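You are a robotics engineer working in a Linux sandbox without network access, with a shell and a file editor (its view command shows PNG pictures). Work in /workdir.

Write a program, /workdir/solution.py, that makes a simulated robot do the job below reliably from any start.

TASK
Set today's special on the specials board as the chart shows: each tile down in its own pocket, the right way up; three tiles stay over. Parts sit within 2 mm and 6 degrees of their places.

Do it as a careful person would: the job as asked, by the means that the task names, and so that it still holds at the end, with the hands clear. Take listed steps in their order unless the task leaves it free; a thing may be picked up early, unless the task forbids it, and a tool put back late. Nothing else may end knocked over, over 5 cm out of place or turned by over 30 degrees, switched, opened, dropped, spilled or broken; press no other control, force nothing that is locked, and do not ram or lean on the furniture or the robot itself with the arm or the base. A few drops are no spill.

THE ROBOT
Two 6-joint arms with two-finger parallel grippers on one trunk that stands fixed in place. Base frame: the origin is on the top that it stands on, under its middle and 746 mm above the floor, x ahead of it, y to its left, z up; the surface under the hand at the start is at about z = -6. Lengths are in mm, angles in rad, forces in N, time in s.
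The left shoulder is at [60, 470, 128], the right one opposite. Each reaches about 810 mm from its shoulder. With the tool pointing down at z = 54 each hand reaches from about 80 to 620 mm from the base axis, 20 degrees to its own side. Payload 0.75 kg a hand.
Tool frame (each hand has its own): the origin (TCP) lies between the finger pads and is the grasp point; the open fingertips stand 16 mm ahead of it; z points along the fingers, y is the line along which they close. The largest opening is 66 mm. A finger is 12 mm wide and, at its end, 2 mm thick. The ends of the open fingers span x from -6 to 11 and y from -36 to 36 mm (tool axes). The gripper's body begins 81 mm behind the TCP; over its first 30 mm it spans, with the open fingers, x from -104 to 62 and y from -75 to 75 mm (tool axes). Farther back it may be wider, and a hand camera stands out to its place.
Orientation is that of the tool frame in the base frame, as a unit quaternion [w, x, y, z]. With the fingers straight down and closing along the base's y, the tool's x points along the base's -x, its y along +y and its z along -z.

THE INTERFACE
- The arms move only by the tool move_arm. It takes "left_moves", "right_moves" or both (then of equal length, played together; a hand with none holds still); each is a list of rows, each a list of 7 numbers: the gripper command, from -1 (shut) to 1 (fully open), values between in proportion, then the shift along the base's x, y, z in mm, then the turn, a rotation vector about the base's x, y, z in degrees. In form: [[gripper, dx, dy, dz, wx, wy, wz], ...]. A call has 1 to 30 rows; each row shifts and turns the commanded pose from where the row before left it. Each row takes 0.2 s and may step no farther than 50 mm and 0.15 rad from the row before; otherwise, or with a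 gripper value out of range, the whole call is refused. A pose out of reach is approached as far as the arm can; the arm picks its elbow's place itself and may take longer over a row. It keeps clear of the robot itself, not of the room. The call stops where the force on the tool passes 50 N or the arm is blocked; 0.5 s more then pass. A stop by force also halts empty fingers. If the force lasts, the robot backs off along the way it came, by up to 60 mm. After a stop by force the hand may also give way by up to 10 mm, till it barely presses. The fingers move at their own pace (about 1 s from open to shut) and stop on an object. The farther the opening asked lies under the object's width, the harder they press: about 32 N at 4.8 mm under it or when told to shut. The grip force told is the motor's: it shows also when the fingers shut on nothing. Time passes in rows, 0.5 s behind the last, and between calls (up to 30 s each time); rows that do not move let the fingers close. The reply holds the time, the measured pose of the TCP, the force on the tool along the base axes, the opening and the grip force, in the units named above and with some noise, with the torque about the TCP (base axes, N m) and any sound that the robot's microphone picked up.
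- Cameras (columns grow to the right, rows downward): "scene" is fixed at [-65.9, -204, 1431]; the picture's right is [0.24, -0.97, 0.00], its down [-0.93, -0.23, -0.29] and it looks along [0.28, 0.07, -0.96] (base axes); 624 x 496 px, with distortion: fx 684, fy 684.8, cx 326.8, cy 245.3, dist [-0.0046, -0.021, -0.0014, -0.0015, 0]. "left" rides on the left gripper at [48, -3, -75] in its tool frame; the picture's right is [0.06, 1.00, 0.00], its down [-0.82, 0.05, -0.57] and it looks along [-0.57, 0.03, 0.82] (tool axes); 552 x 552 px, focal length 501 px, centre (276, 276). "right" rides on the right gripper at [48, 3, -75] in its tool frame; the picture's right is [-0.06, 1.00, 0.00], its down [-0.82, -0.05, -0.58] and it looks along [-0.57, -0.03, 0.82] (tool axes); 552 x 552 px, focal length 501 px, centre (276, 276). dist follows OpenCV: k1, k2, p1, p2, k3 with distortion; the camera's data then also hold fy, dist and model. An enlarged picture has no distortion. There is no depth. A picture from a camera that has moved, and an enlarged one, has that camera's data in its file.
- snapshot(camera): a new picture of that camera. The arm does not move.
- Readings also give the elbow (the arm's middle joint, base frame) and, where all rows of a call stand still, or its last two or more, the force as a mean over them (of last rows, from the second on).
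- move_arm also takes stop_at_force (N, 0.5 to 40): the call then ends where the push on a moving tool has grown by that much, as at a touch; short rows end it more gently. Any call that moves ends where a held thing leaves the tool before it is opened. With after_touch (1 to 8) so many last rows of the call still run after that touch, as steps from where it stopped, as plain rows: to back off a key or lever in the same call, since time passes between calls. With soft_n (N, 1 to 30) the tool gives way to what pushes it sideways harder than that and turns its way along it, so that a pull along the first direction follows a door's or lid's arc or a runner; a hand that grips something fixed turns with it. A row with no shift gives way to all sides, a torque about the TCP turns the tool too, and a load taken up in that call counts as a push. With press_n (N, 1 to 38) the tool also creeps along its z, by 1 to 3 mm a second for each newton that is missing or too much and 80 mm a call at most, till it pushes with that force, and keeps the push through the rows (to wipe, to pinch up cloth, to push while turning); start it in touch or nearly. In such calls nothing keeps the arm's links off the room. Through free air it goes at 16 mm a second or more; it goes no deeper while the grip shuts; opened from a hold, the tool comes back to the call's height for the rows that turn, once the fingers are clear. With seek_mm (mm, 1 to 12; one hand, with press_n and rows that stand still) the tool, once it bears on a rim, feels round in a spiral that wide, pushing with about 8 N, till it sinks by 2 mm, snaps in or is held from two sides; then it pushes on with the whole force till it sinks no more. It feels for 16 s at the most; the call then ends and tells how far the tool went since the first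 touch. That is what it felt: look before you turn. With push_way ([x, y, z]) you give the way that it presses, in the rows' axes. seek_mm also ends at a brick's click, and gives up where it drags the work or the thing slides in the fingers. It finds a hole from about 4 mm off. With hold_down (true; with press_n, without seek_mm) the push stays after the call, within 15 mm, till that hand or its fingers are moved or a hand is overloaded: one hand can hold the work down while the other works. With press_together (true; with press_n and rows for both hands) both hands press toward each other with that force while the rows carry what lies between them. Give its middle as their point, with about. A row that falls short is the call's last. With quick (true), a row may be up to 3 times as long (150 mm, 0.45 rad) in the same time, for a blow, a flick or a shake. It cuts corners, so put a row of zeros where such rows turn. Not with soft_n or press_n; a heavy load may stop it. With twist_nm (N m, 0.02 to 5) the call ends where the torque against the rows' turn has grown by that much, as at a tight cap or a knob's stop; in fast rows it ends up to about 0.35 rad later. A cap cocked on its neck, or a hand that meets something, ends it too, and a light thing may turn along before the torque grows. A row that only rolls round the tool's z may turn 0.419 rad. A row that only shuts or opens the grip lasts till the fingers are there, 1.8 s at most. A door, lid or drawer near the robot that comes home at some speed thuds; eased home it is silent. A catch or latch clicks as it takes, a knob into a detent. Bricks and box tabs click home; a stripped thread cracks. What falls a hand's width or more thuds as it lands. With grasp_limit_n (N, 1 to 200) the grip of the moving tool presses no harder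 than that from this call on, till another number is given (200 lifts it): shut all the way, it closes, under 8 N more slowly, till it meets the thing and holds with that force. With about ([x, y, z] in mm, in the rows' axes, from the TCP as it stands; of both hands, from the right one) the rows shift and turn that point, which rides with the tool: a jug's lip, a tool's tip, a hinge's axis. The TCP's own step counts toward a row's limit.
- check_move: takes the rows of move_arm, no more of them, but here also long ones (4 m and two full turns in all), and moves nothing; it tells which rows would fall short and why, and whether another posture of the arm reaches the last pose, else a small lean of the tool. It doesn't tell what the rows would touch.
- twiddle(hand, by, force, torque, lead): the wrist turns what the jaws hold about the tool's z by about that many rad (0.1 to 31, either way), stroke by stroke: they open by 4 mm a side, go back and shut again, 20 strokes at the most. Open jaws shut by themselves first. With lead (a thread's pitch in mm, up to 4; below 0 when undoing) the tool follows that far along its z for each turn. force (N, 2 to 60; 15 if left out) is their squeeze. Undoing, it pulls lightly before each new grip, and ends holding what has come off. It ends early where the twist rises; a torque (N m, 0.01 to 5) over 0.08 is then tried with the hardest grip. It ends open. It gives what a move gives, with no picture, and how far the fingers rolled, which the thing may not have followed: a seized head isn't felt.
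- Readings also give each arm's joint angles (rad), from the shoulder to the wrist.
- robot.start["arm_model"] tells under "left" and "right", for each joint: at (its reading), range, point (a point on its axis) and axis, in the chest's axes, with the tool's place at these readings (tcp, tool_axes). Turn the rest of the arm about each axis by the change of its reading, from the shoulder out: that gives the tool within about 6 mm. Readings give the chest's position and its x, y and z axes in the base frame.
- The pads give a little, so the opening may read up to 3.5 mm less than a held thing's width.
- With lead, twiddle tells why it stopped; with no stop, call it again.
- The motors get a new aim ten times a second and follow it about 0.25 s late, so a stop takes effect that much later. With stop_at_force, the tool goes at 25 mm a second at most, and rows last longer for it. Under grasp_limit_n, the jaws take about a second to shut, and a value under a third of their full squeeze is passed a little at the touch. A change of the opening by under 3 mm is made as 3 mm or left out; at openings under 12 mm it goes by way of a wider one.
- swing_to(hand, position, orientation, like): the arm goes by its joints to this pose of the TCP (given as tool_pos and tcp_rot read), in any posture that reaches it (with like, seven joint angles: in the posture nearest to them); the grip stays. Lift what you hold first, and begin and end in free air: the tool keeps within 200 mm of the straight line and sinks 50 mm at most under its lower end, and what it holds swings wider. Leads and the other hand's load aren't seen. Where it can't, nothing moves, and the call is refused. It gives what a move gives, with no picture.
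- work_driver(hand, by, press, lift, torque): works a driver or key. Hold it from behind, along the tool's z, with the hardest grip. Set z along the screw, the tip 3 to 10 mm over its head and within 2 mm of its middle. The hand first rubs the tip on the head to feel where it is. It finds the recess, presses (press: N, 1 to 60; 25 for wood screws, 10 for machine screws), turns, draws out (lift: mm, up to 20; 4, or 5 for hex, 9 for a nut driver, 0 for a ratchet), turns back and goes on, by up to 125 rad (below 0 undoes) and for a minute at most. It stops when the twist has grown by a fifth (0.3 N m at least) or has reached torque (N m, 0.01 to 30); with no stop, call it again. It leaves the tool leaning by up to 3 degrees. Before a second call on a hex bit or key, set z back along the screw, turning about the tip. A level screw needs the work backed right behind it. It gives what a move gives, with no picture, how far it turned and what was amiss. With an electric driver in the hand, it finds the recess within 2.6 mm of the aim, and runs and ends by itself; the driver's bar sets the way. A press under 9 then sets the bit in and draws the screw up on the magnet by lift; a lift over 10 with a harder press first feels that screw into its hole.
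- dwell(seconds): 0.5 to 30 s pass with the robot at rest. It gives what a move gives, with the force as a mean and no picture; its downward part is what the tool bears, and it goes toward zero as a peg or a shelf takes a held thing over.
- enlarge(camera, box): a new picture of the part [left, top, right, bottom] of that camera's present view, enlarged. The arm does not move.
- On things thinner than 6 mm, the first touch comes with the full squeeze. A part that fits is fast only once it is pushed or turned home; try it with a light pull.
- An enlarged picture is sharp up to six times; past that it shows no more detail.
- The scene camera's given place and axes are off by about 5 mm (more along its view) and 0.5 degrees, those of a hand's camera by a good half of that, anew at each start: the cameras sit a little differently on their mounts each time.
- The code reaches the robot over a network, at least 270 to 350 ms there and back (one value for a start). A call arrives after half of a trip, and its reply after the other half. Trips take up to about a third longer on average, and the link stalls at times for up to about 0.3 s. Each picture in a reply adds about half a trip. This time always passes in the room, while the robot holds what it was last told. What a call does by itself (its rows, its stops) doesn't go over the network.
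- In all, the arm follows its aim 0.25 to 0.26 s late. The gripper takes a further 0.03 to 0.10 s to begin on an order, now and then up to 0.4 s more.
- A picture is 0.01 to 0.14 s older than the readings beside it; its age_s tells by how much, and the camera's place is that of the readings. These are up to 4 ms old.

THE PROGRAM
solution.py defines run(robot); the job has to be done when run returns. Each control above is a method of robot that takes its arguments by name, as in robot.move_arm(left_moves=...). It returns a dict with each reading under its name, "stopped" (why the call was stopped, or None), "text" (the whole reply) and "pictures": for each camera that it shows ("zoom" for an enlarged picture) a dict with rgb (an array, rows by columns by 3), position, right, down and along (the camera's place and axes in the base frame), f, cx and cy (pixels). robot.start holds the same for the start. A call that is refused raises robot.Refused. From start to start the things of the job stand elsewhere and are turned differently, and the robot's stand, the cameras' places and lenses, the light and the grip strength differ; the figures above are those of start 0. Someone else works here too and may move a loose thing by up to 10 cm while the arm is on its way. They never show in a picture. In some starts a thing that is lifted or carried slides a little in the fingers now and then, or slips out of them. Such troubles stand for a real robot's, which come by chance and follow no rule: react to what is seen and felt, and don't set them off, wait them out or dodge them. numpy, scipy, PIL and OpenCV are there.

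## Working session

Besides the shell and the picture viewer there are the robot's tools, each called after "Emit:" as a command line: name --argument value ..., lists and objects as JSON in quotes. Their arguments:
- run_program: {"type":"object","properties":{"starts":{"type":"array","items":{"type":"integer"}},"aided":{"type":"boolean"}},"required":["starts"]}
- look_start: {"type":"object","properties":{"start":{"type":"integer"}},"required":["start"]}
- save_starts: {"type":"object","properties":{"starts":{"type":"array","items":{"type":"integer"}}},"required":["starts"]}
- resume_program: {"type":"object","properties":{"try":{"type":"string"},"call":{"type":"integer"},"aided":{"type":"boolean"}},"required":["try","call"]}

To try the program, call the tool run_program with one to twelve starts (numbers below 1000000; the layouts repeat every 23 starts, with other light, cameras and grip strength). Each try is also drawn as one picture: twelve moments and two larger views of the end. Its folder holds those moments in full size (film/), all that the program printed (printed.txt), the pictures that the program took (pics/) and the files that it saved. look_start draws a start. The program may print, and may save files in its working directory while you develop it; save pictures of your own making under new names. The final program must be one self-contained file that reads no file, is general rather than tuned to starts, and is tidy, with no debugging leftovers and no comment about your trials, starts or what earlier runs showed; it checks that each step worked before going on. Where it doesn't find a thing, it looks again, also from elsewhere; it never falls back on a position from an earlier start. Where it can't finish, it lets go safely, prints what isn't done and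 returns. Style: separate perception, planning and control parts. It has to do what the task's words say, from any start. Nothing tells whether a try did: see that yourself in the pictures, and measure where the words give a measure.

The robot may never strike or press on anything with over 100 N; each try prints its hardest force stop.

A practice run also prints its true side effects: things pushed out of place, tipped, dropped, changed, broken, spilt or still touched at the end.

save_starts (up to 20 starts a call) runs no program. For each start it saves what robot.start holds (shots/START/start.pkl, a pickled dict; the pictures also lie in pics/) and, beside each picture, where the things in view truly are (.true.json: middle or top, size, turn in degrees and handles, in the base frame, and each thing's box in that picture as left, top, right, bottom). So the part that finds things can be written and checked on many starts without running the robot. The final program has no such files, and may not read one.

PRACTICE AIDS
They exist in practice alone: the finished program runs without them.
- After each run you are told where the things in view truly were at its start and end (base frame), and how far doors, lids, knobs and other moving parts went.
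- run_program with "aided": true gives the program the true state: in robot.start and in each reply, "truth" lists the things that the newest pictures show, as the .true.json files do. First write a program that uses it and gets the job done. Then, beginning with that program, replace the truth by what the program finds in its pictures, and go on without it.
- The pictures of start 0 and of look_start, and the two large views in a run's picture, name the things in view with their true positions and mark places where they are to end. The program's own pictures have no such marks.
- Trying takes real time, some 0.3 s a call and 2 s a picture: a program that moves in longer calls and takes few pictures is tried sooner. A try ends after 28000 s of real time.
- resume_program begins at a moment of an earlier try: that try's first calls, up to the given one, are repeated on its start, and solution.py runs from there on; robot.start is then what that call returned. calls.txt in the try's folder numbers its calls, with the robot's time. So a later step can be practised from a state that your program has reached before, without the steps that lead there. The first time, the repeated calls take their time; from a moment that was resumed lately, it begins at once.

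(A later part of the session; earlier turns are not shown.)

```bash
cd /workdir && cat src/h_arm.py src/i_job.py
```

```text
# ======================================================================================
# Control: one arm
# ======================================================================================

FRICTION = np.array([4.5, 12.5, 6.5, 0.0, 0.0, 3.0]) / 1000     # how far a command leads a moving joint
LEAST_STEP = np.array([0.6, 1.0, 1.0, 2.0, 2.0, 4.0]) / 1000
SAG = np.array([0.0, 0.065, 0.0, 0.0, 0.0, 0.0]) / 1000         # for each mm that the wrist reaches out
ROW_SHIFT, ROW_TURN, ROWS_IN_A_CALL = 48.0, 0.145, 30


class Mishap(Exception):
    """A step didn't work out."""


class Arm:
    """Each move starts from the readings, so what the soft joints leave undone doesn't add up."""

    def __init__(self, robot, side):
        self.robot, self.side = robot, side
        self.model = ArmModel(robot.start, side)
        self.lead = np.zeros(len(JOINTS))
        self.opening = OPEN
        self.read(robot.start)

    @property
    def tool(self):
        return self.model.tool(self.joints)

    @property
    def holding(self):
        return self.gap > self.opening + 4

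    def read(self, reply):
        angles = np.array(reply[f"{self.side}_joint angles"])[JOINTS]
        told, jacobian = self.model.chain(angles)
        finer = np.linalg.lstsq(jacobian[:3], reply[f"{self.side}_tool_pos"] - told[:3, 3], rcond=None)[0]
        self.joints = angles + finer
        self.gap = reply[f"{self.side}_finger_gap"]

    def picture(self):
        picture = Picture(self.robot.snapshot(camera=self.side)["pictures"][self.side])
        joints = self.model.told_joints(picture.camera @ inverse(self.model.told_mount), self.joints)
        self.joints = self.joints if joints is None else joints
        picture.camera = self.tool @ self.model.mount
        picture.fingers = [apply(self.tool, finger) for finger in finger_solids(self.gap)]
        return picture

    def play(self, steps):
        rows = [[2 * self.opening / OPEN - 1, *step[:3].tolist(), *np.degrees(step[3:]).tolist()] for step in steps]
        for first in range(0, len(rows), ROWS_IN_A_CALL):
            try:
                reply = self.robot.move_arm(**{f"{self.side}_moves": rows[first:first + ROWS_IN_A_CALL]})
            except self.robot.Refused as refusal:
                raise Mishap(f"a move was refused: {refusal}") from None
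            self.read(reply)
            if reply["stopped"]:
                raise Mishap(reply["stopped"])

    def command_for(self, joints):
        wrist = apply(self.model.tool(joints), WRIST) - self.model.shoulder
        return self.model.chain(joints + self.lead - SAG * np.hypot(*wrist[:2]))[0]

    def follow(self, path):
        commands = [self.command_for(self.joints)]
        for before, joints in itertools.pairwise([self.joints, *path]):
            self.lead = np.where(abs(joints - before) > LEAST_STEP, np.sign(joints - before) * FRICTION, self.lead)
            commands.append(self.command_for(joints))
        steps = []
        for before, command in itertools.pairwise(commands):
            step = difference(command, before)
            parts = int(max(np.linalg.norm(step[:3]) / ROW_SHIFT, np.linalg.norm(step[3:]) / ROW_TURN)) + 1
            steps += [step / parts] * parts
        self.play(steps)

    def move(self, goal):
        """A short, straight move."""
        joints = self.model.joints_for(goal, self.joints)
        path = None if joints is None else self.model.line(self.joints, joints)
        if not path:
            raise Mishap("a pose is out of reach")
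        self.follow(path)

    def creep(self, step):
        """A step of a few mm; the wrist, which moves in jerks, only joins in where it has to turn."""
        jacobian = self.model.chain(self.joints + self.model.errors[:6])[1]
        count = 6 if np.linalg.norm(step[3:]) > 0.009 else 3
        change = np.linalg.solve(jacobian[:count, :count], step[:count])
        self.follow([self.joints + np.pad(change, (0, 6 - count)) / max(1.0, abs(change).max() / 0.1)])

    def settle(self, goal, tolerance):
        """Brings the tool to a pose in free air, sideways to within the tolerance if it will."""
        if distance(goal, self.tool) > 6:
            self.move(goal)
        for _ in range(8):
            miss = difference(goal, self.tool)
            if np.hypot(*miss[:2]) < tolerance and abs(miss[2]) < 1 + tolerance and np.linalg.norm(miss[3:]) < 0.016:
                break
            self.creep(0.7 * miss)
        if distance(goal, self.tool) > 3 + tolerance:
            raise Mishap("the hand is held off its goal")

    def lower(self, goal, stride):
        """Goes down to a pose in strides, or till it bears on something; returns the height left."""
        stalls = 0
        while stalls < 2 and self.tool[2, 3] > goal[2, 3] + 1.0:
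            height = self.tool[2, 3]
            step = difference(goal, self.tool)
            step *= min(0.8, stride / -step[2])
            self.creep(step)
            stalls = stalls + 1 if height - self.tool[2, 3] < -0.3 * step[2] else 0
        return self.tool[2, 3] - goal[2, 3]

    def set_opening(self, opening):
        self.opening = float(opening)
        self.play([np.zeros(6)] * 3)


# ======================================================================================
# Control: the job
# ======================================================================================

WORK_MIDDLE = flat_pose([380, 0, 12], -np.pi / 2)       # the board is sought around here, facing the robot
SCENE_PATCHES = list(itertools.product((245, 535), (435, 145, -145, -435)))
HAND_PATCHES = list(itertools.product((190, 380, 570), range(-495, 496, 165)))
AROUND = ((0, 0, 0.0), (0, 0, 1.6), (70, 0, -1.6), (0, 70, 0.0), (-70, 0, 1.6), (0, -70, 2.8))
CLOSE_VIEW, WIDE_VIEW = 170.0, 320.0
MOST_FAILURES = 14


class Job:
    def __init__(self, robot):
        self.robot = robot
        self.arms = {arm.model: arm for arm in (Arm(robot, "left"), Arm(robot, "right"))}
        self.world = World(WORK_MIDDLE)
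        self.planner = Planner(list(self.arms), self.world)
        self.scene_correction = pose()
        self.arm = None       # the arm at work; the other one rests
        self.held = None      # the tile in its hand, with its pose in the tool frame

    # ---- moving about

    def rise(self):
        shortfall = self.world.table + TRAVEL_HEIGHT - apply(self.arm.tool, FINGERTIP)[2]
        if shortfall > 6:
            self.arm.move(shifted(self.arm.tool, UP * shortfall))

    def travel(self, joints):
        self.rise()
        path = None if joints is None else self.planner.route(self.arm.model, self.arm.joints, joints)
        if not path:
            raise Mishap("the hand has no clear way")
        self.arm.follow(path)

    def use(self, model):
        """Puts this arm to work, or none, after taking the one at work to its rest."""
        if self.arm and self.arm.model is not model:
            self.travel(self.planner.rest(self.arm.model))
        self.arm = self.arms.get(model)

    # ---- looking

    def zoom(self, points):
        """The scene camera's enlarged picture of these points, if it has them in view."""
        self.use(None)
        scene = Picture(self.robot.start["pictures"]["scene"])
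        pixels = np.clip(scene.project(apply(inverse(self.scene_correction), points)), 0, scene.grey.shape[::-1])
        if np.ptp(pixels, axis=0).min() < 30:
            return None
        box = [int(edge) for edge in (*pixels.min(axis=0), *pixels.max(axis=0))]
        picture = Picture(self.robot.enlarge(camera="scene", box=box)["pictures"]["zoom"])
        picture.camera = self.scene_correction @ picture.camera
        return picture

    def look_from(self, model, joints):
        self.use(model)
        self.travel(joints)
        return self.arm.picture()

    def look(self, point, length, models=None, liked=None, roll=0.0):
        """A hand's picture of the point, by the first of these arms that can take one."""
        for model in models or self.planner.by_nearness(point):
            rotation = tool_turn(model.bearing(point) + roll, -0.3) if liked is None else liked
            joints = self.planner.view(model, point, length, rotation)
            if joints is not None:
                return self.look_from(model, joints)
        return None

    def board_pictures(self):
        self.use(None)
        yield Picture(self.robot.snapshot(camera="scene")["pictures"]["scene"])
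        for model in self.arms:
            yield self.look(WORK_MIDDLE[:3, 3], 420, [model], tool_turn(0.0, -0.15))

    def find_board(self):
        """Finds the board, and calibrates both arms and the scene camera on it."""
        for overview in filter(None, self.board_pictures()):
            self.world.board = search_board(overview, WORK_MIDDLE, 200, 0.6)
            sightings = [sighting for model in self.arms for sighting in self.sight_board(model)]
            self.world.board, agreeing = calibrate(list(self.arms), sightings, self.world.board)
            if all(sum(sighting[0] is model for sighting in agreeing) >= 4 for model in self.arms):
                break
            self.world.board = calibrate(list(self.arms), [], WORK_MIDDLE)[0]
        else:
            raise Mishap("the board wasn't found")
        picture = self.zoom(apply(self.world.board, rectangle(170, 170)))
        fit = picture and fit_board(picture, search_board(picture, self.world.board, 70, 0.1), [30] * 3 + [1e-3, 1e-3, 0.1])
        if fit and fit.support > 0.5:
            self.scene_correction = self.world.board @ inverse(fit.frame)

    def sight_board(self, model):
        for joints in self.planner.calibration_views(model):
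            picture = self.look_from(model, joints)
            fit = fit_board(picture, search_board(picture, self.world.board, 70, 0.16), [30] * 3 + [0.1] * 3)
            if fit and fit.support > 0.75:
                yield model, self.arm.joints, inverse(picture.camera) @ fit.frame

    def find_board_again(self):
        for roll in (0.0, 1.6, -1.6):
            picture = self.look(self.world.board[:3, 3], WIDE_VIEW, [self.arm.model], roll=roll)
            solids = [tile_corners(self.arm.tool @ self.held.frame, 4)] if self.held else []
            guess = picture and search_board(picture, self.world.board, 130, 0.6, solids)
            fit = picture and fit_board(picture, guess, [10, 10, 0.1, 1e-4, 1e-4, 0.1], self.world.seated,
                                        solids + [tile_corners(self.world.seat(cell, guess), 3) for cell in self.world.seated], 8)
            if fit and fit.support > 0.65:
                self.world.board = fit.frame
                return
        raise Mishap("the board is no longer to be seen")

    def chart_pictures(self):
        board = self.world.board
        for half in (190, 280, 420):
            yield self.zoom(apply(board, box_corners([-half, BOARD_HALF[1], -20], [half, 190 + half, half + 20])))
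        for model, aside in itertools.product(self.arms, (40, 140, 240)):
            position = apply(board, [-aside * model.outward, -180, 245])
            toward = apply(board, [0, 2 * BOARD_HALF[1], 0]) - position
            joints = self.planner.posture(model, pose(tool_turn(np.arctan2(toward[1], toward[0]), 0.3), position))
            if joints is not None:
                yield self.look_from(model, joints)

    def find_chart(self):
        self.world.chart = next(filter(None, map(read_chart, filter(None, self.chart_pictures()))), None)
        if self.world.chart is None:
            raise Mishap("the chart couldn't be read")

    def survey(self):
        for x, y in SCENE_PATCHES:
            picture = self.zoom(rectangle(170, 170) + [x, y, self.world.table + TILE[2]])
            if picture:
                self.world.note(picture)

    def search(self, places, enough):
        """Looks at these places (x, y, roll of the hand) till the test says that it is enough."""
        for x, y, roll in places:
            if enough():
                return
            picture = self.look(np.array([x, y, self.world.table + TILE[2]]), WIDE_VIEW, roll=roll)
            if picture:
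                self.world.note(picture)

    # ---- taking a tile

    def sight_tile(self, picture, tile):
        """The tile as measured anew in this picture."""
        self.world.forget(tile)
        seen = self.world.note(picture) if picture else []
        matches = [other for other in seen if other.glyph is tile.glyph and other.exact and other in self.world.loose]
        nearest = min(matches, key=lambda other: distance(other.frame, tile.frame), default=None)
        return nearest if nearest and distance(nearest.frame, tile.frame) < 45 else None

    def plan_grasp(self, tile, cell):
        grasp = self.planner.grasp(tile, cell, liked=self.arm and self.arm.model)
        if grasp is None:
            self.world.forget(tile)
            raise Mishap("a tile is out of reach")
        return grasp

    def approach(self, tile, cell):
        """Brings the open fingers over the tile, looking at it on the way."""
        grasp = self.plan_grasp(tile, cell)
        for liked in (grasp.tool[:3, :3], None):
            seen = self.sight_tile(self.look(tile.frame[:3, 3], CLOSE_VIEW, [grasp.model], liked), tile)
            if seen:
                break
        for _ in range(3):
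            if seen is None:
                break
            tile, grasp = seen, self.plan_grasp(seen, cell)
            over = shifted(grasp.tool, tile.frame[:3, 2] * (GRIP_DEPTH + 10))
            self.use(grasp.model)
            self.arm.opening = grasp.width + 2 * FINGER_ROOM
            self.travel(self.planner.posture(grasp.model, shifted(over, UP * 20), 0))
            self.arm.settle(over, 2.0)
            seen = self.sight_tile(self.arm.picture(), tile)
            if seen and abs(tile_corners(seen.frame) - tile_corners(tile.frame)).max() < 5:
                return seen, Grasp(grasp.model, seen.frame @ inverse(tile.frame) @ grasp.tool, grasp.width)
        raise Mishap("a tile isn't where it was")

    def take(self, tile, cell):
        tile, grasp = self.approach(tile, cell)
        self.arm.settle(shifted(grasp.tool, tile.frame[:3, 2] * (GRIP_DEPTH + 1)), 1.2)
        if self.arm.lower(grasp.tool, 7.0) > 4.5:
            raise Mishap("the fingers don't get down beside a tile")
        self.arm.set_opening(grasp.width - 12)
        self.world.forget(tile)
        if abs(self.arm.gap + 1.5 - grasp.width) > 3:
            raise Mishap("the fingers didn't close on a tile's edges")
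        self.held = Tile(tile.glyph, inverse(self.arm.tool) @ tile.frame, False)
        self.rise()

    # ---- putting it down

    def sight_held(self):
        """Measures how the tile sits in the hand; returns the picture."""
        if not self.arm.holding:
            raise Mishap("a tile has slipped out of the fingers")
        picture = self.arm.picture()
        expected = self.arm.tool @ self.held.frame
        for face in find_faces(picture, [self.held.glyph]):
            if face.glyph and distance(level_pose(picture, face, expected[2, 3]), expected) < 22:
                fit = measure_tile(picture, face, held=True)
                if fit and np.linalg.norm(fit.frame[:3, 3] - apply(self.arm.tool, FINGERTIP)) < 26:
                    self.held.frame = inverse(self.arm.tool) @ fit.frame
                    return picture
        raise Mishap("the tile doesn't show in the hand")

    def sight_seat(self, cell):
        """The tile's seat by the same picture that shows the tile in the hand; None if it has moved."""
        picture = self.sight_held()
        board = self.world.board_in(picture, solids=[tile_corners(self.arm.tool @ self.held.frame, 1)])
        return None if board is None else self.world.seat(cell, board)

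    def tool_for(self, place, height=0.0):
        return shifted(place, UP * height) @ inverse(self.held.frame)

    def carry_over(self, place):
        height = self.world.table + TRAVEL_HEIGHT + GRIP_DEPTH - place[2, 3]
        self.travel(self.planner.posture(self.arm.model, self.tool_for(place, height), 0))

    def can_seat(self, cell):
        return (abs(self.held.frame[1, 1]) > 0.7
                and self.planner.posture(self.arm.model, self.tool_for(self.world.seat(cell)), 10) is not None)

    def insert(self, cell):
        """Lowers the held tile into its pocket, till a picture shows that it is down."""
        seat = None
        for _ in range(6):
            if seat is None:
                self.carry_over(self.world.seat(cell))
                seat = self.sight_seat(cell)
                if seat is None:
                    self.find_board_again()
                    continue
                self.arm.settle(self.tool_for(seat, TILE[2] + 5), 1.8)
            self.arm.settle(self.tool_for(seat, POCKET_DEPTH + 3), 1.5)
            seat = self.sight_seat(cell)
            if seat is None:
                continue
            self.arm.settle(self.tool_for(seat, POCKET_DEPTH + 2), 0.6)
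            self.arm.lower(self.tool_for(seat, -0.8), 3.5)
            seat = self.sight_seat(cell)
            if seat is not None and abs(tile_corners(self.arm.tool @ self.held.frame) - tile_corners(seat)).max() < 2:
                return
            self.arm.move(shifted(self.arm.tool, UP * (POCKET_DEPTH + 2)))
        raise Mishap("a tile doesn't go into its pocket")

    def set_aside(self, cell):
        """Puts the held tile on the table, where it can be taken anew or by the other arm."""
        place = self.planner.free_place(self.arm.model, inverse(self.held.frame), cell)
        if place is None:
            raise Mishap("there is no room to put a tile down")
        self.carry_over(place)
        self.arm.settle(self.tool_for(place, 20), 3.0)
        self.arm.lower(self.tool_for(place, -1.0), 4.0)
        self.let_go()

    def let_go(self):
        if self.held and self.arm.holding:
            self.world.loose.append(Tile(self.held.glyph, self.arm.tool @ self.held.frame, False))
        self.held = None
        self.arm.set_opening(min(max(self.arm.gap, TILE[1]) + 2 * FINGER_ROOM, OPEN))

    def check_seat(self, cell):
        """Looks closely whether the cell's tile lies down in its pocket, from a second side if need be."""
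        self.world.seated.discard(cell)
        models = [self.arm.model, *self.arms] if self.arm else None
        for liked in (self.arm and self.arm.tool[:3, :3], tool_turn(heading_of(self.world.board) + np.pi / 2, -0.15)):
            picture = self.look(self.world.seat(cell)[:3, 3], CLOSE_VIEW - 20, models, liked)
            seen = self.world.note(picture) if picture else []
            board = self.world.board_in(picture, doubt=3.0) if picture else None
            if board is None:
                self.find_board_again()
                continue
            self.world.board = flat_pose([*board[:2, 3], self.world.board[2, 3]], heading_of(board))
            for tile in seen:
                if tile.exact and self.world.is_seated(tile, cell, board):
                    self.world.forget(tile)
                    self.world.seated.add(cell)
                    return True
        return False

    # ---- the whole job

    def move_tile(self, tile, cell):
        self.take(tile, cell)
        if not self.can_seat(cell):
            self.sight_held()
            self.set_aside(cell)
            return
        self.insert(cell)
        self.let_go()
        if not self.check_seat(cell):
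            raise Mishap("a tile doesn't lie in its pocket")

    def recover(self, cell, count):
        """Empties the hand, then looks around it till as many tiles as before are known."""
        if self.arm is None:
            return
        if self.held and self.arm.holding:
            self.set_aside(cell)
        else:
            self.let_go()
        x, y = self.arm.tool[:2, 3]
        self.search([(x + dx, y + dy, roll) for dx, dy, roll in AROUND], lambda: self.world.count(cell) >= count)

    def next_move(self, failures):
        def best():
            return self.planner.next_move(failures, self.arm and self.arm.model)

        if not best():
            self.survey()
            self.search([(x, y, roll) for roll in (0.0, 2.0) for x, y in HAND_PATCHES], best)
        return best()

    def inspect(self):
        """Checks the finished board from above, and from close by where that leaves a doubt."""
        picture = self.zoom(apply(self.world.board, rectangle(150, 150)))
        seen = self.world.tiles_in(picture) if picture else []
        for cell in sorted(self.world.seated):
            if not any(tile.glyph is self.world.chart.cells[cell]
                       and abs(tile_corners(tile.frame) - tile_corners(self.world.seat(cell))).max() < 3 for tile in seen):
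                self.check_seat(cell)

    def work(self):
        for model in self.arms:
            self.use(model)
        self.find_board()
        self.find_chart()
        failures = Counter()
        for _ in range(4 * len(CELLS)):
            move = self.next_move(failures)
            if move is None:
                raise Mishap("not all tiles were found")
            count = self.world.count(move[1])
            try:
                self.move_tile(*move)
            except Mishap:
                failures[move[1]] += 1
                self.recover(move[1], count)
                if failures.total() > MOST_FAILURES:
                    raise
            if not self.world.open_cells:
                self.inspect()
            if not self.world.open_cells:
                return
        raise Mishap("the moves lead nowhere")

    def withdraw(self):
        if self.held and self.arm.holding:
            self.arm.lower(shifted(self.arm.tool, UP * (self.world.table - self.arm.tool[2, 3])), 4.0)
            self.let_go()
        self.use(None)


def run(robot):
    job = Job(robot)
    for step in (job.work, job.withdraw):
        try:
            step()
        except Mishap as mishap:
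            print(f"Stopped: {mishap}.")
    if job.world.chart is None:
        print("Not done: no tile is set.")
    elif job.world.open_cells:
        print("Not done:", ", ".join(f"row {row + 1} pocket {column + 1}" for row, column in job.world.open_cells))
    else:
        print("The board is set as the chart shows.")
```

```bash
cd /workdir && cat dev/trace.py dev/lib.py dev/pics.py dev/ed.py dev/build.py; ls runs
```

```text
# ---------------- development tracing (not part of the final program)
import pickle as _pk, time as _tm, traceback as _tb, functools as _ft
np.set_printoptions(suppress=True,precision=2,linewidth=200)
_F=open('trace.txt','w');_LOG=[];_S=dict(n=0,t=0,depth=0,job=None)
def _p(*a): print(f"{_S['n']:4d} {_S['t']:6.1f} "+' '*_S['depth'],*a,file=_F,flush=True)
def _d(a,b): d=difference(a,b);return np.r_[d[:3],np.degrees(d[3:])].round(1)
_TXT=['REUBEN','ON RYE',' $850 ']
def _g(g):
    ch=_S['job'].world.chart
    return next((_TXT[c[0]][c[1]] for c,x in ch.cells.items() if x is g),'?')
def _s(x):
    if isinstance(x,Tile): return f"<{_g(x.glyph)}{'!' if x.exact else ''} {_s(x.frame)}>"
    if isinstance(x,np.ndarray) and x.shape==(4,4): return f"{x[:3,3].round(1)} h{np.degrees(heading_of(x if x[2,2]>0 else x[:3,:3]@DOWN)):.1f} t{np.degrees(np.arccos(min(1,abs(x[2,2])))):.1f}"
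    if isinstance(x,np.ndarray) and x.shape==(3,3): return 'R'
    if isinstance(x,Grasp): return f"G({x.model.side} {_s(x.tool)} w{x.width})"
    if isinstance(x,Fit): return f"Fit({_s(x.frame)} s{x.support:.2f} n{x.count})"
    if isinstance(x,ArmModel): return x.side
    if isinstance(x,(list,tuple)): return '('+','.join(map(_s,x))+')'
    if isinstance(x,(Picture,Job,Arm,World,Planner,Face,Chart)): return type(x).__name__[0]
    if isinstance(x,float): return f'{x:.1f}'
    return str(x)
def _wrap(o,name,enter=True,args=True,post=None):
    f=o[name] if isinstance(o,dict) else getattr(o,name,None)
    if f is None: return
    @_ft.wraps(f)
    def g(*a,**k):
        if enter: _p(name,*(map(_s,a[1:]) if args else ()))
        _S['depth']+=1;n0=_S['n']
        try: r=f(*a,**k)
        except Mishap as e:
            if not getattr(e,'told',0): e.told=1;_p('MISHAP',e)
            raise
        finally: _S['depth']-=1
        if post: _p(name,f'[{_S["n"]-n0}]',post(r,*a))
        elif r is not None or not enter: _p(name,'->',_s(r))
        return r
    o.__setitem__(name,g) if isinstance(o,dict) else setattr(o,name,g)
for _n in 'find_board find_chart find_board_again survey move_tile take insert set_aside let_go check_seat recover inspect withdraw look turn_over'.split(): _wrap(Job,_n)
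for _n in 'sight_tile plan_grasp'.split(): _wrap(Job,_n,False)
_wrap(Job,'sight_held',False,post=lambda r,j,*a:f"{j.held.frame[:3,3].round(1)} {np.degrees(turn_vector(j.held.frame[:3,:3]@DOWN@turn(UP*np.pi*(j.held.frame[1,1]<0)))).round(1)} gap {j.arm.gap}")
_wrap(Job,'sight_seat',False,post=lambda r,j,c:None if r is None else f"tile-seat {_d(j.arm.tool@j.held.frame,r)} seat-known {_d(r,j.world.seat(c))}")
_wrap(World,'note',False)
_wrap(World,'is_seated',False,post=lambda r,w,t,c,b:f"{r} {_g(t.glyph)} {_d(t.frame,w.seat(c,b)) if distance(t.frame,w.seat(c,b))<20 else ''}")
_wrap(Arm,'settle',False,post=lambda r,a,g,t:_d(a.tool,g))
_wrap(Arm,'lower',False,post=lambda r,a,g,t:_d(a.tool,g))
_wrap(Arm,'set_opening',False,post=lambda r,a,o:f'{o} gap {a.gap}')
_wrap(Planner,'free_place',False)
_wrap(globals(),'fit_board',False)
_wrap(globals(),'read_chart',False,post=lambda r,p:r and f"{len(r.cells)} {len(r.glyphs)} {r.corners(_S['job'].world.table).round().ravel()}")
_wrap(globals(),'calibrate',False,post=lambda r,m,s,b:f"{_s(r[0])} {len(r[1])}/{len(s)} "+' '.join(str((x.errors*([1e3]*6+[1]*3+[1e3]*3)).round(1)) for x in m))
_pic=Arm.picture
def _picture(self):
    p=_pic(self);_LOG[-1]['cam']=(p.camera,p.fingers,self.tool);return p
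Arm.picture=_picture
_init=Job.__init__
def _jinit(self,r): _S['job']=self;_init(self,r)
Job.__init__=_jinit
class _Robot:
    def __init__(s,r): s.r=r;s.start=r.start;s.Refused=r.Refused
    def __getattr__(s,n):
        def f(**k):
            r=getattr(s.r,n)(**k);_S['n']+=1;_S['t']=r.get('clock',_S['t'])
            _LOG.append(dict(n=_S['n'],name=n,kw=k,reply={**r,'pictures':{c:{a:b for a,b in p.items() if a!='rgb'} for c,p in r['pictures'].items()}}))
            if r.get('stopped'): _p('STOPPED',r['stopped'])
            extra=[l for l in r['text'].splitlines() if n=='move_arm' and not l.startswith(('clock','left','right','chest','truth'))]
            if extra: _p('TEXT',extra)
            return r
        return f
_run=run
def run(robot):
    t=_tm.time()
    try: _run(_Robot(robot))
    except Exception: _p(_tb.format_exc());raise
    finally:
        _p('END real',round(_tm.time()-t),'cpu',round(_tm.process_time()));_pk.dump((robot.start,_LOG),open('log.pkl','wb'))
import glob,pickle,sys,time
sys.path.insert(0,'/workdir/dev')
for f in sorted(glob.glob('/workdir/src/*.py')): exec(compile(open(f).read(),f,'exec'))
from kin import Kin
np.set_printoptions(suppress=True,linewidth=200,precision=2)
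def dec(p):
    p=dict(p)
    if p['rgb'].ndim<3: p['rgb']=cv2.imdecode(p['rgb'],1)
    return p
def load(s,run='005'):
    st,LOG=pickle.load(open(f'/workdir/runs/{run}_start{s}/log.pkl','rb'))
    out=[]
    for n,tag,kw,r,qc,last in LOG:
        if r['pictures']: out.append(dict(tag=tag,cam=kw['camera'],data=dec(list(r['pictures'].values())[0]),read=last,truth=r.get('truth'),qc=qc))
    return st,out
def things(t): return t if isinstance(t,list) else t['things']
def true_board(st):
    b=[t for t in things(st['truth']) if t['name']=='specials board'][0]
    return flat_pose([b['centre'][0],b['centre'][1],b['foot_top_z'][1]-1],np.radians(b['yaw']))
def sheet(ims,name,n=3,s=1.0):
    h=max(i.shape[0] for i in ims);w=max(i.shape[1] for i in ims)
    ims=[cv2.copyMakeBorder(np.clip(i if i.ndim==3 else np.dstack([i]*3),0,255).astype(np.uint8),0,h-i.shape[0],0,w-i.shape[1],0) for i in ims]
    while len(ims)%n: ims.append(ims[0]*0)
    im=np.vstack([np.hstack(ims[i:i+n]) for i in range(0,len(ims),n)])
    cv2.imwrite('/workdir/view/'+name,cv2.resize(im,None,fx=s,fy=s,interpolation=cv2.INTER_AREA)[:,:,::-1])
def dots(im,px,c=(255,255,0),r=1):
    for p in px:
        if np.all(abs(p)<5000): cv2.circle(im,(int(round(p[0])),int(round(p[1]))),r,c,-1)
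    return im
def loadrun(run):
    """start, {n: Picture}, LOG"""
    st,LOG=pickle.load(open(f'/workdir/runs/{run}/log.pkl','rb'))
    F=sorted((int(f.split('/')[-1].split('_')[0]),f) for f in glob.glob(f'/workdir/runs/{run}/pics/*.png'));F=[f for n,f in F if n>0]
    E=[e for e in LOG if e['reply']['pictures']]
    class D(dict):
        def __getitem__(s,n):
            e,f=dict.__getitem__(s,n);d=dict(list(e['reply']['pictures'].values())[0]);d['rgb']=cv2.imread(f)[:,:,::-1];p=Picture(d)
            if 'cam' in e:p.camera,p.fingers,p.tool=e['cam']
            return p
    if len(E)!=len(F):print('pictures',len(E),'files',len(F))
    return st,D({e['n']:(e,f) for e,f in zip(E,F)}),LOG
TXT=['REUBEN','ON RYE',' $850 ']
def chart_of(P):
    for n in P:
        e=dict.__getitem__(P,n)[0]
        if n>25 and (c:=read_chart(P[n])):
            nm={g:TXT[k[0]][k[1]] for k,g in c.cells.items()};nm[None]='?';return c,nm
# python dev/pics.py 009_start0 n1 n2-n3 ... [-c cols] [-s scale]   (numbers as in trace.txt)
exec(open('/workdir/dev/lib.py').read())
a=sys.argv[1:];c=4;s=0.7
if '-c' in a:i=a.index('-c');c=int(a[i+1]);del a[i:i+2]
if '-s' in a:i=a.index('-s');s=float(a[i+1]);del a[i:i+2]
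ims=[]
for x in a:
    if 'start' in x: P=loadrun(x)[1];continue
    lo,hi=(map(int,x.split('-')) if '-' in x else (int(x),)*2)
    for n in range(lo,hi+1):
        if n in P:
            im=P[n].rgb.astype(np.uint8);k=552/max(im.shape[:2]);im=cv2.resize(im,None,fx=k,fy=k,interpolation=cv2.INTER_AREA);cv2.putText(im,str(n),(5,25),0,.9,(255,255,0),2);ims.append(im)
sheet(ims,'a.png',min(c,len(ims)),s)
def sub(f,a,b,n=1):
    f='/workdir/src/'+f
    t=open(f).read();assert a in t,(f,a);open(f,'w').write(t.replace(a,b,n))
def between(f,a,b,new):
    """replace from the start of a up to (not including) b"""
    f='/workdir/src/'+f
    t=open(f).read();i=t.index(a);j=t.index(b,i+1) if b else len(t);open(f,'w').write(t[:i]+new+t[j:])
import glob,sys
t='\n\n\n'.join(open(f).read().strip('\n') for f in sorted(glob.glob('/workdir/src/*.py')))+'\n'
if 'final' not in sys.argv:
    for x in sys.argv[1:]: t+=open(x).read()
    t+=open('/workdir/dev/trace.py').read()
compile(t,'solution.py','exec');open('/workdir/solution.py','w').write(t);print(t.count('\n'),'lines')
004_start0
005_start0
005_start11
005_start13
005_start21
005_start6
005_start8
006_start0
006_start6
007_start0
007_start6
008_start0
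008_start6
009_start0
010_start0
011_start0
011_start6
```

```bash
cd /workdir && grep -n -E "MISHAP|STOPPED|TEXT|move_tile|END" runs/011_start0/trace.txt | cut -c1-200; echo; grep -n -E "MISHAP|STOPPED|TEXT|move_tile|END" runs/011_start6/trace.txt | cut -c1-170 | head -70
```

```text
30:  47   89.2  move_tile <E [321.6 178.9  18.9] h-128.3 t0.0> (0,4)
51:  71  132.0  move_tile <Y [189.5 140.6  18.9] h64.4 t0.0> (1,4)
88: 101  179.1  move_tile <U [ 290.5 -241.8   18.9] h-6.6 t0.0> (0,2)
125: 128  221.8  move_tile <B [ 530.6 -349.6   18.9] h-25.9 t0.0> (0,3)
162: 151  253.3  move_tile <$ [ 306.9 -501.6   18.9] h31.6 t0.0> (2,1)
199: 177  299.2  move_tile <E [ 383.3 -309.4   18.9] h-88.6 t0.0> (0,4)
220: 198  328.9  move_tile <8! [ 537.2 -267.    22.7] h-29.7 t0.6> (2,2)
257: 228  371.7  move_tile <R [ 580.3 -438.2   18.9] h57.4 t0.0> (1,3)
301: 256  418.7  move_tile <N [ 297.2 -330.6   18.9] h-98.8 t0.0> (0,5)
322: 278  449.6  move_tile <N [ 189.  -133.8   11.9] h-88.1 t0.1> (0,5)
361: 306  484.5  move_tile <E! [184.7 -32.2  11.2] h-88.3 t2.5> (1,5)
400: 337  522.4  move_tile <E! [183.5  39.7  10.3] h-87.3 t0.5> (0,4)
438: 367  558.5  move_tile <0 [354.6 297.3  18.9] h-172.9 t0.0> (2,4)
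483: 397  607.0  move_tile <5! [452.3 351.6  23.9] h-77.6 t0.8> (2,3)
537: 440  663.7  move_tile <E! [448.5 286.1  23.6] h-94.9 t0.7> (0,1)
558: 463  696.5  move_tile <R [258.4 359.7  18.9] h149.6 t0.0> (0,0)
596: 490  732.7  move_tile <N! [414.5 199.9  23.2] h34.9 t0.9> (1,1)
610: 504  753.6    MISHAP the tile doesn't show in the hand
618: 515  773.6  move_tile <N [182.3  74.2  12.4] h-87.9 t0.3> (1,1)
658: 546  811.8  move_tile <O [173.9 250.6  18.9] h31.8 t0.0> (1,0)
679: 567  843.7  move_tile <O [183.7  39.3  12.1] h-88.2 t0.1> (1,0)
719: 592  874.2  move_tile <E! [186.1 -31.4  10.9] h-89.2 t1.0> (0,1)
766: 628  925.7  END real 925 cpu 40

30:  48   90.3  move_tile <U [ 284.3 -165.9   21.3] h-12.1 t0.0> (0,2)
51:  70  127.3  move_tile <$ [ 279.  -415.2   21.3] h12.1 t0.0> (2,1)
88:  97  163.3  move_tile <B [ 430.4 -328.6   21.3] h75.3 t0.0> (0,3)
125: 122  198.0  move_tile <8 [ 516.4 -155.4   21.3] h19.7 t0.0> (2,2)
146: 144  232.0  move_tile <8 [180.9 -14.2  15. ] h-90.9 t0.6> (2,2)
183: 178  268.9  move_tile <R! [ 414.1 -418.6   15. ] h-13.2 t1.4> (1,3)
220: 206  305.1  move_tile <N [ 279.7 -290.8   21.3] h84.8 t0.0> (0,5)
258: 234  342.2  move_tile <E! [ 370.6 -247.7   25.7] h-94.0 t0.5> (1,5)
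296: 262  374.1  move_tile <E [395.3 281.4  21.3] h97.1 t0.0> (0,4)
317: 286  416.6  move_tile <Y [292.7 351.8  21.3] h-124.0 t0.0> (1,4)
410: 379  514.0    MISHAP a tile doesn't go into its pocket
418: 389  527.5  move_tile <Y [181.9 158.9  14.5] h-90.8 t0.2> (1,4)
486: 448  588.9    MISHAP a tile doesn't go into its pocket
494: 459  603.8  move_tile <U! [181.9  52.9  12.9] h-92.0 t0.9> (0,2)
534: 487  634.2  move_tile <0! [395.9 395.   23.9] h-179.0 t3.6> (2,4)
580: 515  673.7  move_tile <N! [415.2 -51.3  22.3] h-89.4 t4.0> (1,1)
591: 521  691.3    MISHAP a tile isn't where it was
613: 535  725.2  move_tile <E [182.3 -17.1  21.3] h-90.5 t0.0> (0,4)
652: 563  760.4  move_tile <E [568.9 388.5  21.3] h49.0 t0.0> (0,1)
691: 589  804.1  move_tile <5 [485.6 504.5  21.3] h68.5 t0.0> (2,3)
734: 620  852.2  move_tile <R [350.7 555.   21.3] h-105.3 t0.0> (0,0)
827: 707  952.1    MISHAP a tile doesn't go into its pocket
835: 717  965.0  move_tile <R [182.2  54.5  14.4] h-90.6 t0.6> (0,0)
876: 747 1003.1  move_tile <N [485.2 278.2  21.3] h162.6 t0.0> (1,1)
913: 775 1038.3  move_tile <O! [293.4 433.1  24.4] h97.6 t0.4> (1,0)
953: 802 1073.0  move_tile <Y! [182.7 125.5  14.6] h-90.8 t0.9> (1,4)
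1010: 838 1123.1    MISHAP a tile doesn't go into its pocket
1018: 847 1135.0  move_tile <Y [181.5  55.   14.4] h-91.2 t0.1> (1,4)
1075: 884 1183.6    MISHAP a tile doesn't go into its pocket
1083: 895 1197.6  move_tile <Y [180.9  55.5  14.7] h-91.1 t0.1> (1,4)
1140: 932 1246.6    MISHAP a tile doesn't go into its pocket
1148: 942 1259.6  move_tile <Y [181.7  55.2  14.6] h-90.8 t0.2> (1,4)
1205: 978 1307.7    MISHAP a tile doesn't go into its pocket
1213: 988 1320.9  move_tile <Y [181.5  54.6  14.5] h-91.0 t0.2> (1,4)
1270:1023 1367.8    MISHAP a tile doesn't go into its pocket
1278:1033 1380.8  move_tile <Y [181.3  54.4  14.4] h-90.9 t0.1> (1,4)
1335:1070 1429.4    MISHAP a tile doesn't go into its pocket
1343:1081 1443.3  move_tile <Y [181.2  55.3  14.8] h-91.2 t0.4> (1,4)
1400:1119 1493.1    MISHAP a tile doesn't go into its pocket
1408:1127 1504.0  move_tile <Y [180.1  55.9  14.5] h-91.2 t0.3> (1,4)
1465:1163 1552.1    MISHAP a tile doesn't go into its pocket
1473:1173 1565.0  move_tile <Y [180.9  55.4  14.7] h-91.1 t0.3> (1,4)
1530:1210 1613.7    MISHAP a tile doesn't go into its pocket
1538:1220 1626.8  move_tile <Y [182.4  55.4  14.6] h-90.7 t0.2> (1,4)
1595:1258 1676.9    MISHAP a tile doesn't go into its pocket
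1603:1267 1688.8  move_tile <Y [182.4  55.2  14.5] h-91.1 t0.1> (1,4)
1660:1303 1736.9    MISHAP a tile doesn't go into its pocket
1669:1313 1752.1  END real 1882 cpu 86
```

```bash
cd /workdir && sed -n 30,60p runs/011_start6/trace.txt | cut -c1-230; echo ...; sed -n 317,420p runs/011_start6/trace.txt | cut -c1-200
```

```text
  48   90.3  move_tile <U [ 284.3 -165.9   21.3] h-12.1 t0.0> (0,2)
  48   90.3   take <U [ 284.3 -165.9   21.3] h-12.1 t0.0> (0,2)
  48   90.3    plan_grasp -> G(right [ 285.  -162.3   27.5] h77.9 t0.0 w34.0)
  48   90.3    look [ 284.26 -165.92   21.34] 170.0 (right) R
  50  100.8    look -> P
  50  100.8     note -> (<U! [ 280.9 -159.8   24.3] h-11.2 t1.1>)
  50  100.8    sight_tile -> <U! [ 280.9 -159.8   24.3] h-11.2 t1.1>
  50  100.8    plan_grasp -> G(right [ 281.6 -156.2   30.5] h78.8 t1.1 w34.0)
  52  104.3    settle [1] [ 1.2  1.1  1.3  0.3  0.  -0.5]
  53  104.3     note -> (<U! [ 281.  -160.4   24.5] h-11.5 t1.0>)
  53  104.3    sight_tile -> <U! [ 281.  -160.4   24.5] h-11.5 t1.0>
  54  106.1    settle [1] [-0.3 -0.4  0.4 -0.2  0.   0.5]
  57  109.2    lower [3] [-0.7 -0.7 -1.6 -0.4  0.3  0.1]
  58  110.9    set_opening [1] 22.0 gap 32.8
  60  112.1   sight_held [1] [ 2.4 -0.1  4.3] [-0.2 -0.6 89.9] gap 32.8
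  60  112.1   set_aside (0,2)
  60  112.1    free_place -> [181.8  55.5  14.5] h-90.9 t0.0
  62  118.3    settle [1] [ 0.9  0.5  1.6 -0.2  0.1 -0.1]
  69  125.5    lower [7] [ 0.4 -0.1  1.8 -0.3 -0.  -0.1]
  69  125.5    let_go
  70  127.3     set_opening [1] 54.0 gap 53.9
  70  127.3  move_tile <$ [ 279.  -415.2   21.3] h12.1 t0.0> (2,1)
  70  127.3   take <$ [ 279.  -415.2   21.3] h12.1 t0.0> (2,1)
  70  127.3    plan_grasp -> G(right [ 286.9 -413.5   27.3] h12.1 t16.0 w42.0)
  70  127.3    look [ 279.04 -415.19   21.34] 170.0 (right) R
  73  132.6    look -> P
  73  132.6     note -> (<$! [ 276.7 -422.5   14.6] h12.6 t8.5>,<R! [ 416.  -414.7   12.2] h-14.0 t1.9>,<? [ 364.7 -332.4   21.3] h80.9 t0.0>)
  73  132.6    sight_tile -> <$! [ 276.7 -422.5   14.6] h12.6 t8.5>
  73  132.6    plan_grasp -> G(right [ 283.6 -421.    21.7] h12.6 t7.6 w42.0)
  75  135.8    settle [1] [ 0.2 -0.8 -0.3 -0.  -0.3  0.1]
  76  135.8     note -> (<$! [ 278.2 -422.2   13.9] h12.2 t2.5>)
...
 286  416.6  move_tile <Y [292.7 351.8  21.3] h-124.0 t0.0> (1,4)
 286  416.6   take <Y [292.7 351.8  21.3] h-124.0 t0.0> (1,4)
 286  416.6    plan_grasp -> G(left [290.6 348.7  27.5] h-124.0 t0.0 w42.0)
 286  416.6    look [292.7  351.79  21.34] 170.0 (left) R
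 289  421.5    look -> P
 289  421.5     note -> (<Y! [291.7 339.3  24.7] h-124.4 t0.3>)
 289  421.5    sight_tile -> <Y! [291.7 339.3  24.7] h-124.4 t0.3>
 289  421.5    plan_grasp -> G(left [289.6 336.2  30.9] h-124.4 t0.3 w42.0)
 291  424.4    settle [1] [ 0.1 -0.1  0.6  0.1 -0.1 -0.1]
 292  424.4     note -> (<Y! [292.1 339.6  24.5] h-124.5 t0.6>)
 292  424.4    sight_tile -> <Y! [292.1 339.6  24.5] h-124.5 t0.6>
 293  426.0    settle [1] [-0.1 -0.7  1.3 -0.3 -0.1 -0. ]
 295  428.1    lower [2] [ 1.  -0.9  1.   0.1  0.3  0.1]
 296  429.7    set_opening [1] 30.0 gap 40.7
 297  430.9   insert (1,4)
 299  434.5     sight_held [1] [4.6 0.2 6.5] [-1.  -0.5 -0.2] gap 40.7
 299  434.5     fit_board -> Fit([365.   52.4  17.7] h-90.9 t0.1 s0.97 n38)
 299  434.5    sight_seat [1] tile-seat [ 1.8 -0.3 45.  -0.4 -0.4 -0.1] seat-known [ 0.7  0.2  0.2 -0.1 -0.  -0.1]
 300  436.3    settle [1] [ 1.6  0.1  1.4 -0.1 -0.3  0.1]
 301  437.4    settle [1] [-0.4 -0.1  0.8  0.1  0.3  0.3]
 302  437.4     sight_held [1] [4.7 0.2 6.4] [-0.9 -1.  -0.2] gap 40.7
 302  437.4     fit_board -> Fit([365.1  52.2  17.6] h-90.8 t0.0 s1.00 n14)
 302  437.4    sight_seat [1] tile-seat [-1.1 -0.   8.  -0.5  0.6  0.2] seat-known [ 0.8  0.   0.  -0.  -0.  -0. ]
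 307  443.2    settle [5] [ 0.1  0.3 -0.1 -0.  -0.3 -0.1]
 311  447.5    lower [4] [ 0.3 -0.3  0.8  0.4 -0.1 -0.1]
 312  447.5     sight_held [1] [4.8 0.2 6.3] [-0.8 -1.6 -0.2] gap 40.7
 312  447.5     fit_board -> None
 312  447.5    sight_seat [1] None
 316  451.6     sight_held [1] [4.6 0.2 6.5] [-1.1 -0.8 -0.2] gap 40.7
 316  451.6     fit_board -> Fit([365.2  52.3  17.6] h-90.9 t0.1 s0.97 n37)
 316  451.6    sight_seat [1] tile-seat [-0.5 -1.1 43.5  0.5 -0.5 -0.2] seat-known [ 0.9  0.2  0.1 -0.1 -0.  -0.1]
 318  454.3    settle [2] [ 0.4 -1.2  0.  -0.3 -0.2  0.2]
 321  457.4    settle [3] [-0.   0.3 -0.3  0.1  0.1 -0.2]
 322  457.4     sight_held [1] [4.7 0.2 6.3] [-0.7 -1.4 -0.2] gap 40.7
 322  457.4     fit_board -> Fit([365.3  52.1  17.6] h-90.8 t0.0 s1.00 n12)
 322  457.4    sight_seat [1] tile-seat [-0.2  0.4  7.3 -0.6  0.6 -0.2] seat-known [ 1. -0.  0. -0. -0. -0.]
 322  457.4    settle [0] [-0.1  0.5  1.2 -0.6  0.6 -0.2]
 325  461.2    lower [3] [ 0.2  0.2  0.9 -0.1  0.3 -0. ]
 326  461.2     sight_held [1] [4.8 0.2 6.3] [-0.8 -1.6 -0.2] gap 40.7
 326  461.2     fit_board -> None
 326  461.2    sight_seat [1] None
 330  465.3     sight_held [1] [4.6 0.2 6.4] [-0.9 -0.9 -0.1] gap 40.7
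 330  465.3     fit_board -> Fit([365.3  52.3  17.7] h-90.9 t0.1 s0.97 n33)
 330  465.3    sight_seat [1] tile-seat [-0.4 -1.5 42.2  0.4 -0.2  0. ] seat-known [ 1.   0.2  0.2 -0.1 -0.  -0.1]
 331  467.0    settle [1] [-1.   1.2 -2.5  0.6  0.2  0.2]
 333  469.1    settle [2] [ 0.4 -0.1 -0.2 -0.3 -0.1 -0.3]
 334  469.1     sight_held [1] [4.7 0.2 6.3] [-0.7 -1.5 -0.2] gap 40.7
 334  469.1     fit_board -> Fit([365.3  52.3  17.6] h-90.8 t0.0 s1.00 n11)
 334  469.1    sight_seat [1] tile-seat [ 0.1  0.3  6.2 -0.8  0.3 -0.4] seat-known [ 1.   0.2  0.1 -0.  -0.  -0. ]
 334  469.1    settle [0] [ 0.1  0.4  0.2 -0.8  0.3 -0.4]
 337  472.9    lower [3] [ 0.4 -0.1  0.6 -0.2  0.   0.3]
 338  472.9     sight_held [1] [4.8 0.2 6.3] [-0.8 -1.9 -0.2] gap 40.7
 338  472.9     fit_board -> None
 338  472.9    sight_seat [1] None
 342  476.9     sight_held [1] [4.6 0.2 6.4] [-1.  -1.2 -0.1] gap 40.7
 342  476.9     fit_board -> Fit([365.4  52.4  17.6] h-90.9 t0.1 s1.00 n35)
 342  476.9    sight_seat [1] tile-seat [-2.1 -0.8 40.3  0.6 -0.2  0. ] seat-known [ 1.1  0.3  0.1 -0.  -0.  -0.1]
 343  478.7    settle [1] [-0.5 -0.7  1.2  0.1 -0.2 -0.3]
 345  480.7    settle [2] [ 0.2  0.5 -1.1  0.1  0.  -0.1]
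 346  480.7     sight_held [1] [4.8 0.2 6.3] [-0.8 -1.6 -0.2] gap 40.7
 346  480.7     fit_board -> Fit([365.2  52.2  17.6] h-90.8 t0.0 s1.00 n10)
 346  480.7    sight_seat [1] tile-seat [ 0.2  0.6  6.1 -0.4  0.3 -0.1] seat-known [ 0.9  0.1  0.1 -0.  -0.  -0. ]
 347  482.4    settle [1] [ 0.4  0.3  0.8 -0.4  0.5 -0.2]
 350  485.5    lower [3] [ 1.2  0.   0.9 -0.2  0.5 -0.2]
 351  485.5     sight_held [1] [4.8 0.2 6.3] [-0.7 -1.9 -0.2] gap 40.7
 351  485.5     fit_board -> None
 351  485.5    sight_seat [1] None
 355  489.7     sight_held [1] [4.7 0.2 6.4] [-0.9 -1.3 -0.2] gap 40.7
 355  489.7     fit_board -> Fit([365.2  52.3  17.7] h-90.9 t0.0 s1.00 n30)
 355  489.7    sight_seat [1] tile-seat [-2.8  1.  42.3  0.9  0.2  0.1] seat-known [ 0.8  0.2  0.1 -0.  -0.  -0.1]
 357  492.5    settle [2] [ 0.6  0.6 -2.4  0.1 -0.1  0.4]
 359  494.6    settle [2] [ 0.8 -0.1 -0.7  0.1 -0.  -0. ]
 360  494.6     sight_held [1] [4.8 0.2 6.3] [-0.7 -1.7 -0.2] gap 40.7
 360  494.6     fit_board -> Fit([365.2  52.   17.4] h-90.8 t0.0 s1.00 n12)
 360  494.6    sight_seat [1] tile-seat [ 0.3  0.2  6.6 -0.3  0.3 -0.1] seat-known [ 0.9 -0.1 -0.1  0.  -0.  -0. ]
 360  494.6    settle [0] [ 0.4  0.3  0.5 -0.3  0.3 -0.1]
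 365  500.8    lower [5] [ 0.1 -0.1  1.1 -0.1  0.5 -0.1]
 366  500.8     sight_held [1] [4.8 0.2 6.3] [-0.7 -1.9 -0.2] gap 40.7
 366  500.8     fit_board -> None
 366  500.8    sight_seat [1] None
 370  504.8     sight_held [1] [4.6 0.2 6.4] [-0.9 -1.3 -0.1] gap 40.7
 370  504.8     fit_board -> Fit([365.1  52.3  17.6] h-90.9 t0.0 s0.97 n33)
 370  504.8    sight_seat [1] tile-seat [-1.7 -0.8 43.   0.7  0.2  0. ] seat-known [ 0.8  0.1  0.1 -0.  -0.  -0.1]
 371  506.4    settle [1] [ 0.1 -0.4 -0.7 -0.1  0.   0.3]
 373  508.5    settle [2] [ 0.3 -0.3  0.6 -0.1 -0.3 -0.3]
 374  508.5     sight_held [1] [4.7 0.2 6.4] [-0.7 -1.7 -0.2] gap 40.7
 374  508.5     fit_board -> Fit([365.2  52.3  17.6] h-90.8 t0.0 s1.00 n12)
 374  508.5    sight_seat [1] tile-seat [-0.3 -0.5  7.6 -0.4 -0.  -0.4] seat-known [ 0.9  0.1  0.  -0.  -0.  -0. ]
 374  508.5    settle [0] [-0.3 -0.5  1.6 -0.4 -0.  -0.4]
 377  512.3    lower [3] [-0.1 -0.4  0.7  0.1  0.2 -0.5]
 378  512.3     sight_held [1] [4.8 0.2 6.3] [-0.7 -1.9 -0.2] gap 40.7
 378  512.3     fit_board -> None
 378  512.3    sight_seat [1] None
 379  514.0    MISHAP a tile doesn't go into its pocket
 379  514.0  recover (1,4) 1
 379  514.0   set_aside (1,4)
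 379  514.0    free_place -> [182.7 159.7  14.5] h-90.8 t0.0
 382  519.8    settle [1] [-0.2  0.6 -2.4  0.4  0.2  0.1]
 388  525.9    lower [6] [-0.8 -0.8  0.9  0.1  0.2 -0. ]
 388  525.9    let_go
 389  527.5     set_opening [1] 54.0 gap 53.9
 389  527.5  move_tile <Y [181.9 158.9  14.5] h-90.8 t0.2> (1,4)
 389  527.5   take <Y [181.9 158.9  14.5] h-90.8 t0.2> (1,4)
 389  527.5    plan_grasp -> G(left [181.9 155.2  20.7] h-90.8 t0.2 w42.0)
```

```bash
cd /workdir && python dev/pics.py 011_start6 299-330 011_start0 500-505 -c 4 -s 0.7
```

```text
(no output)
```

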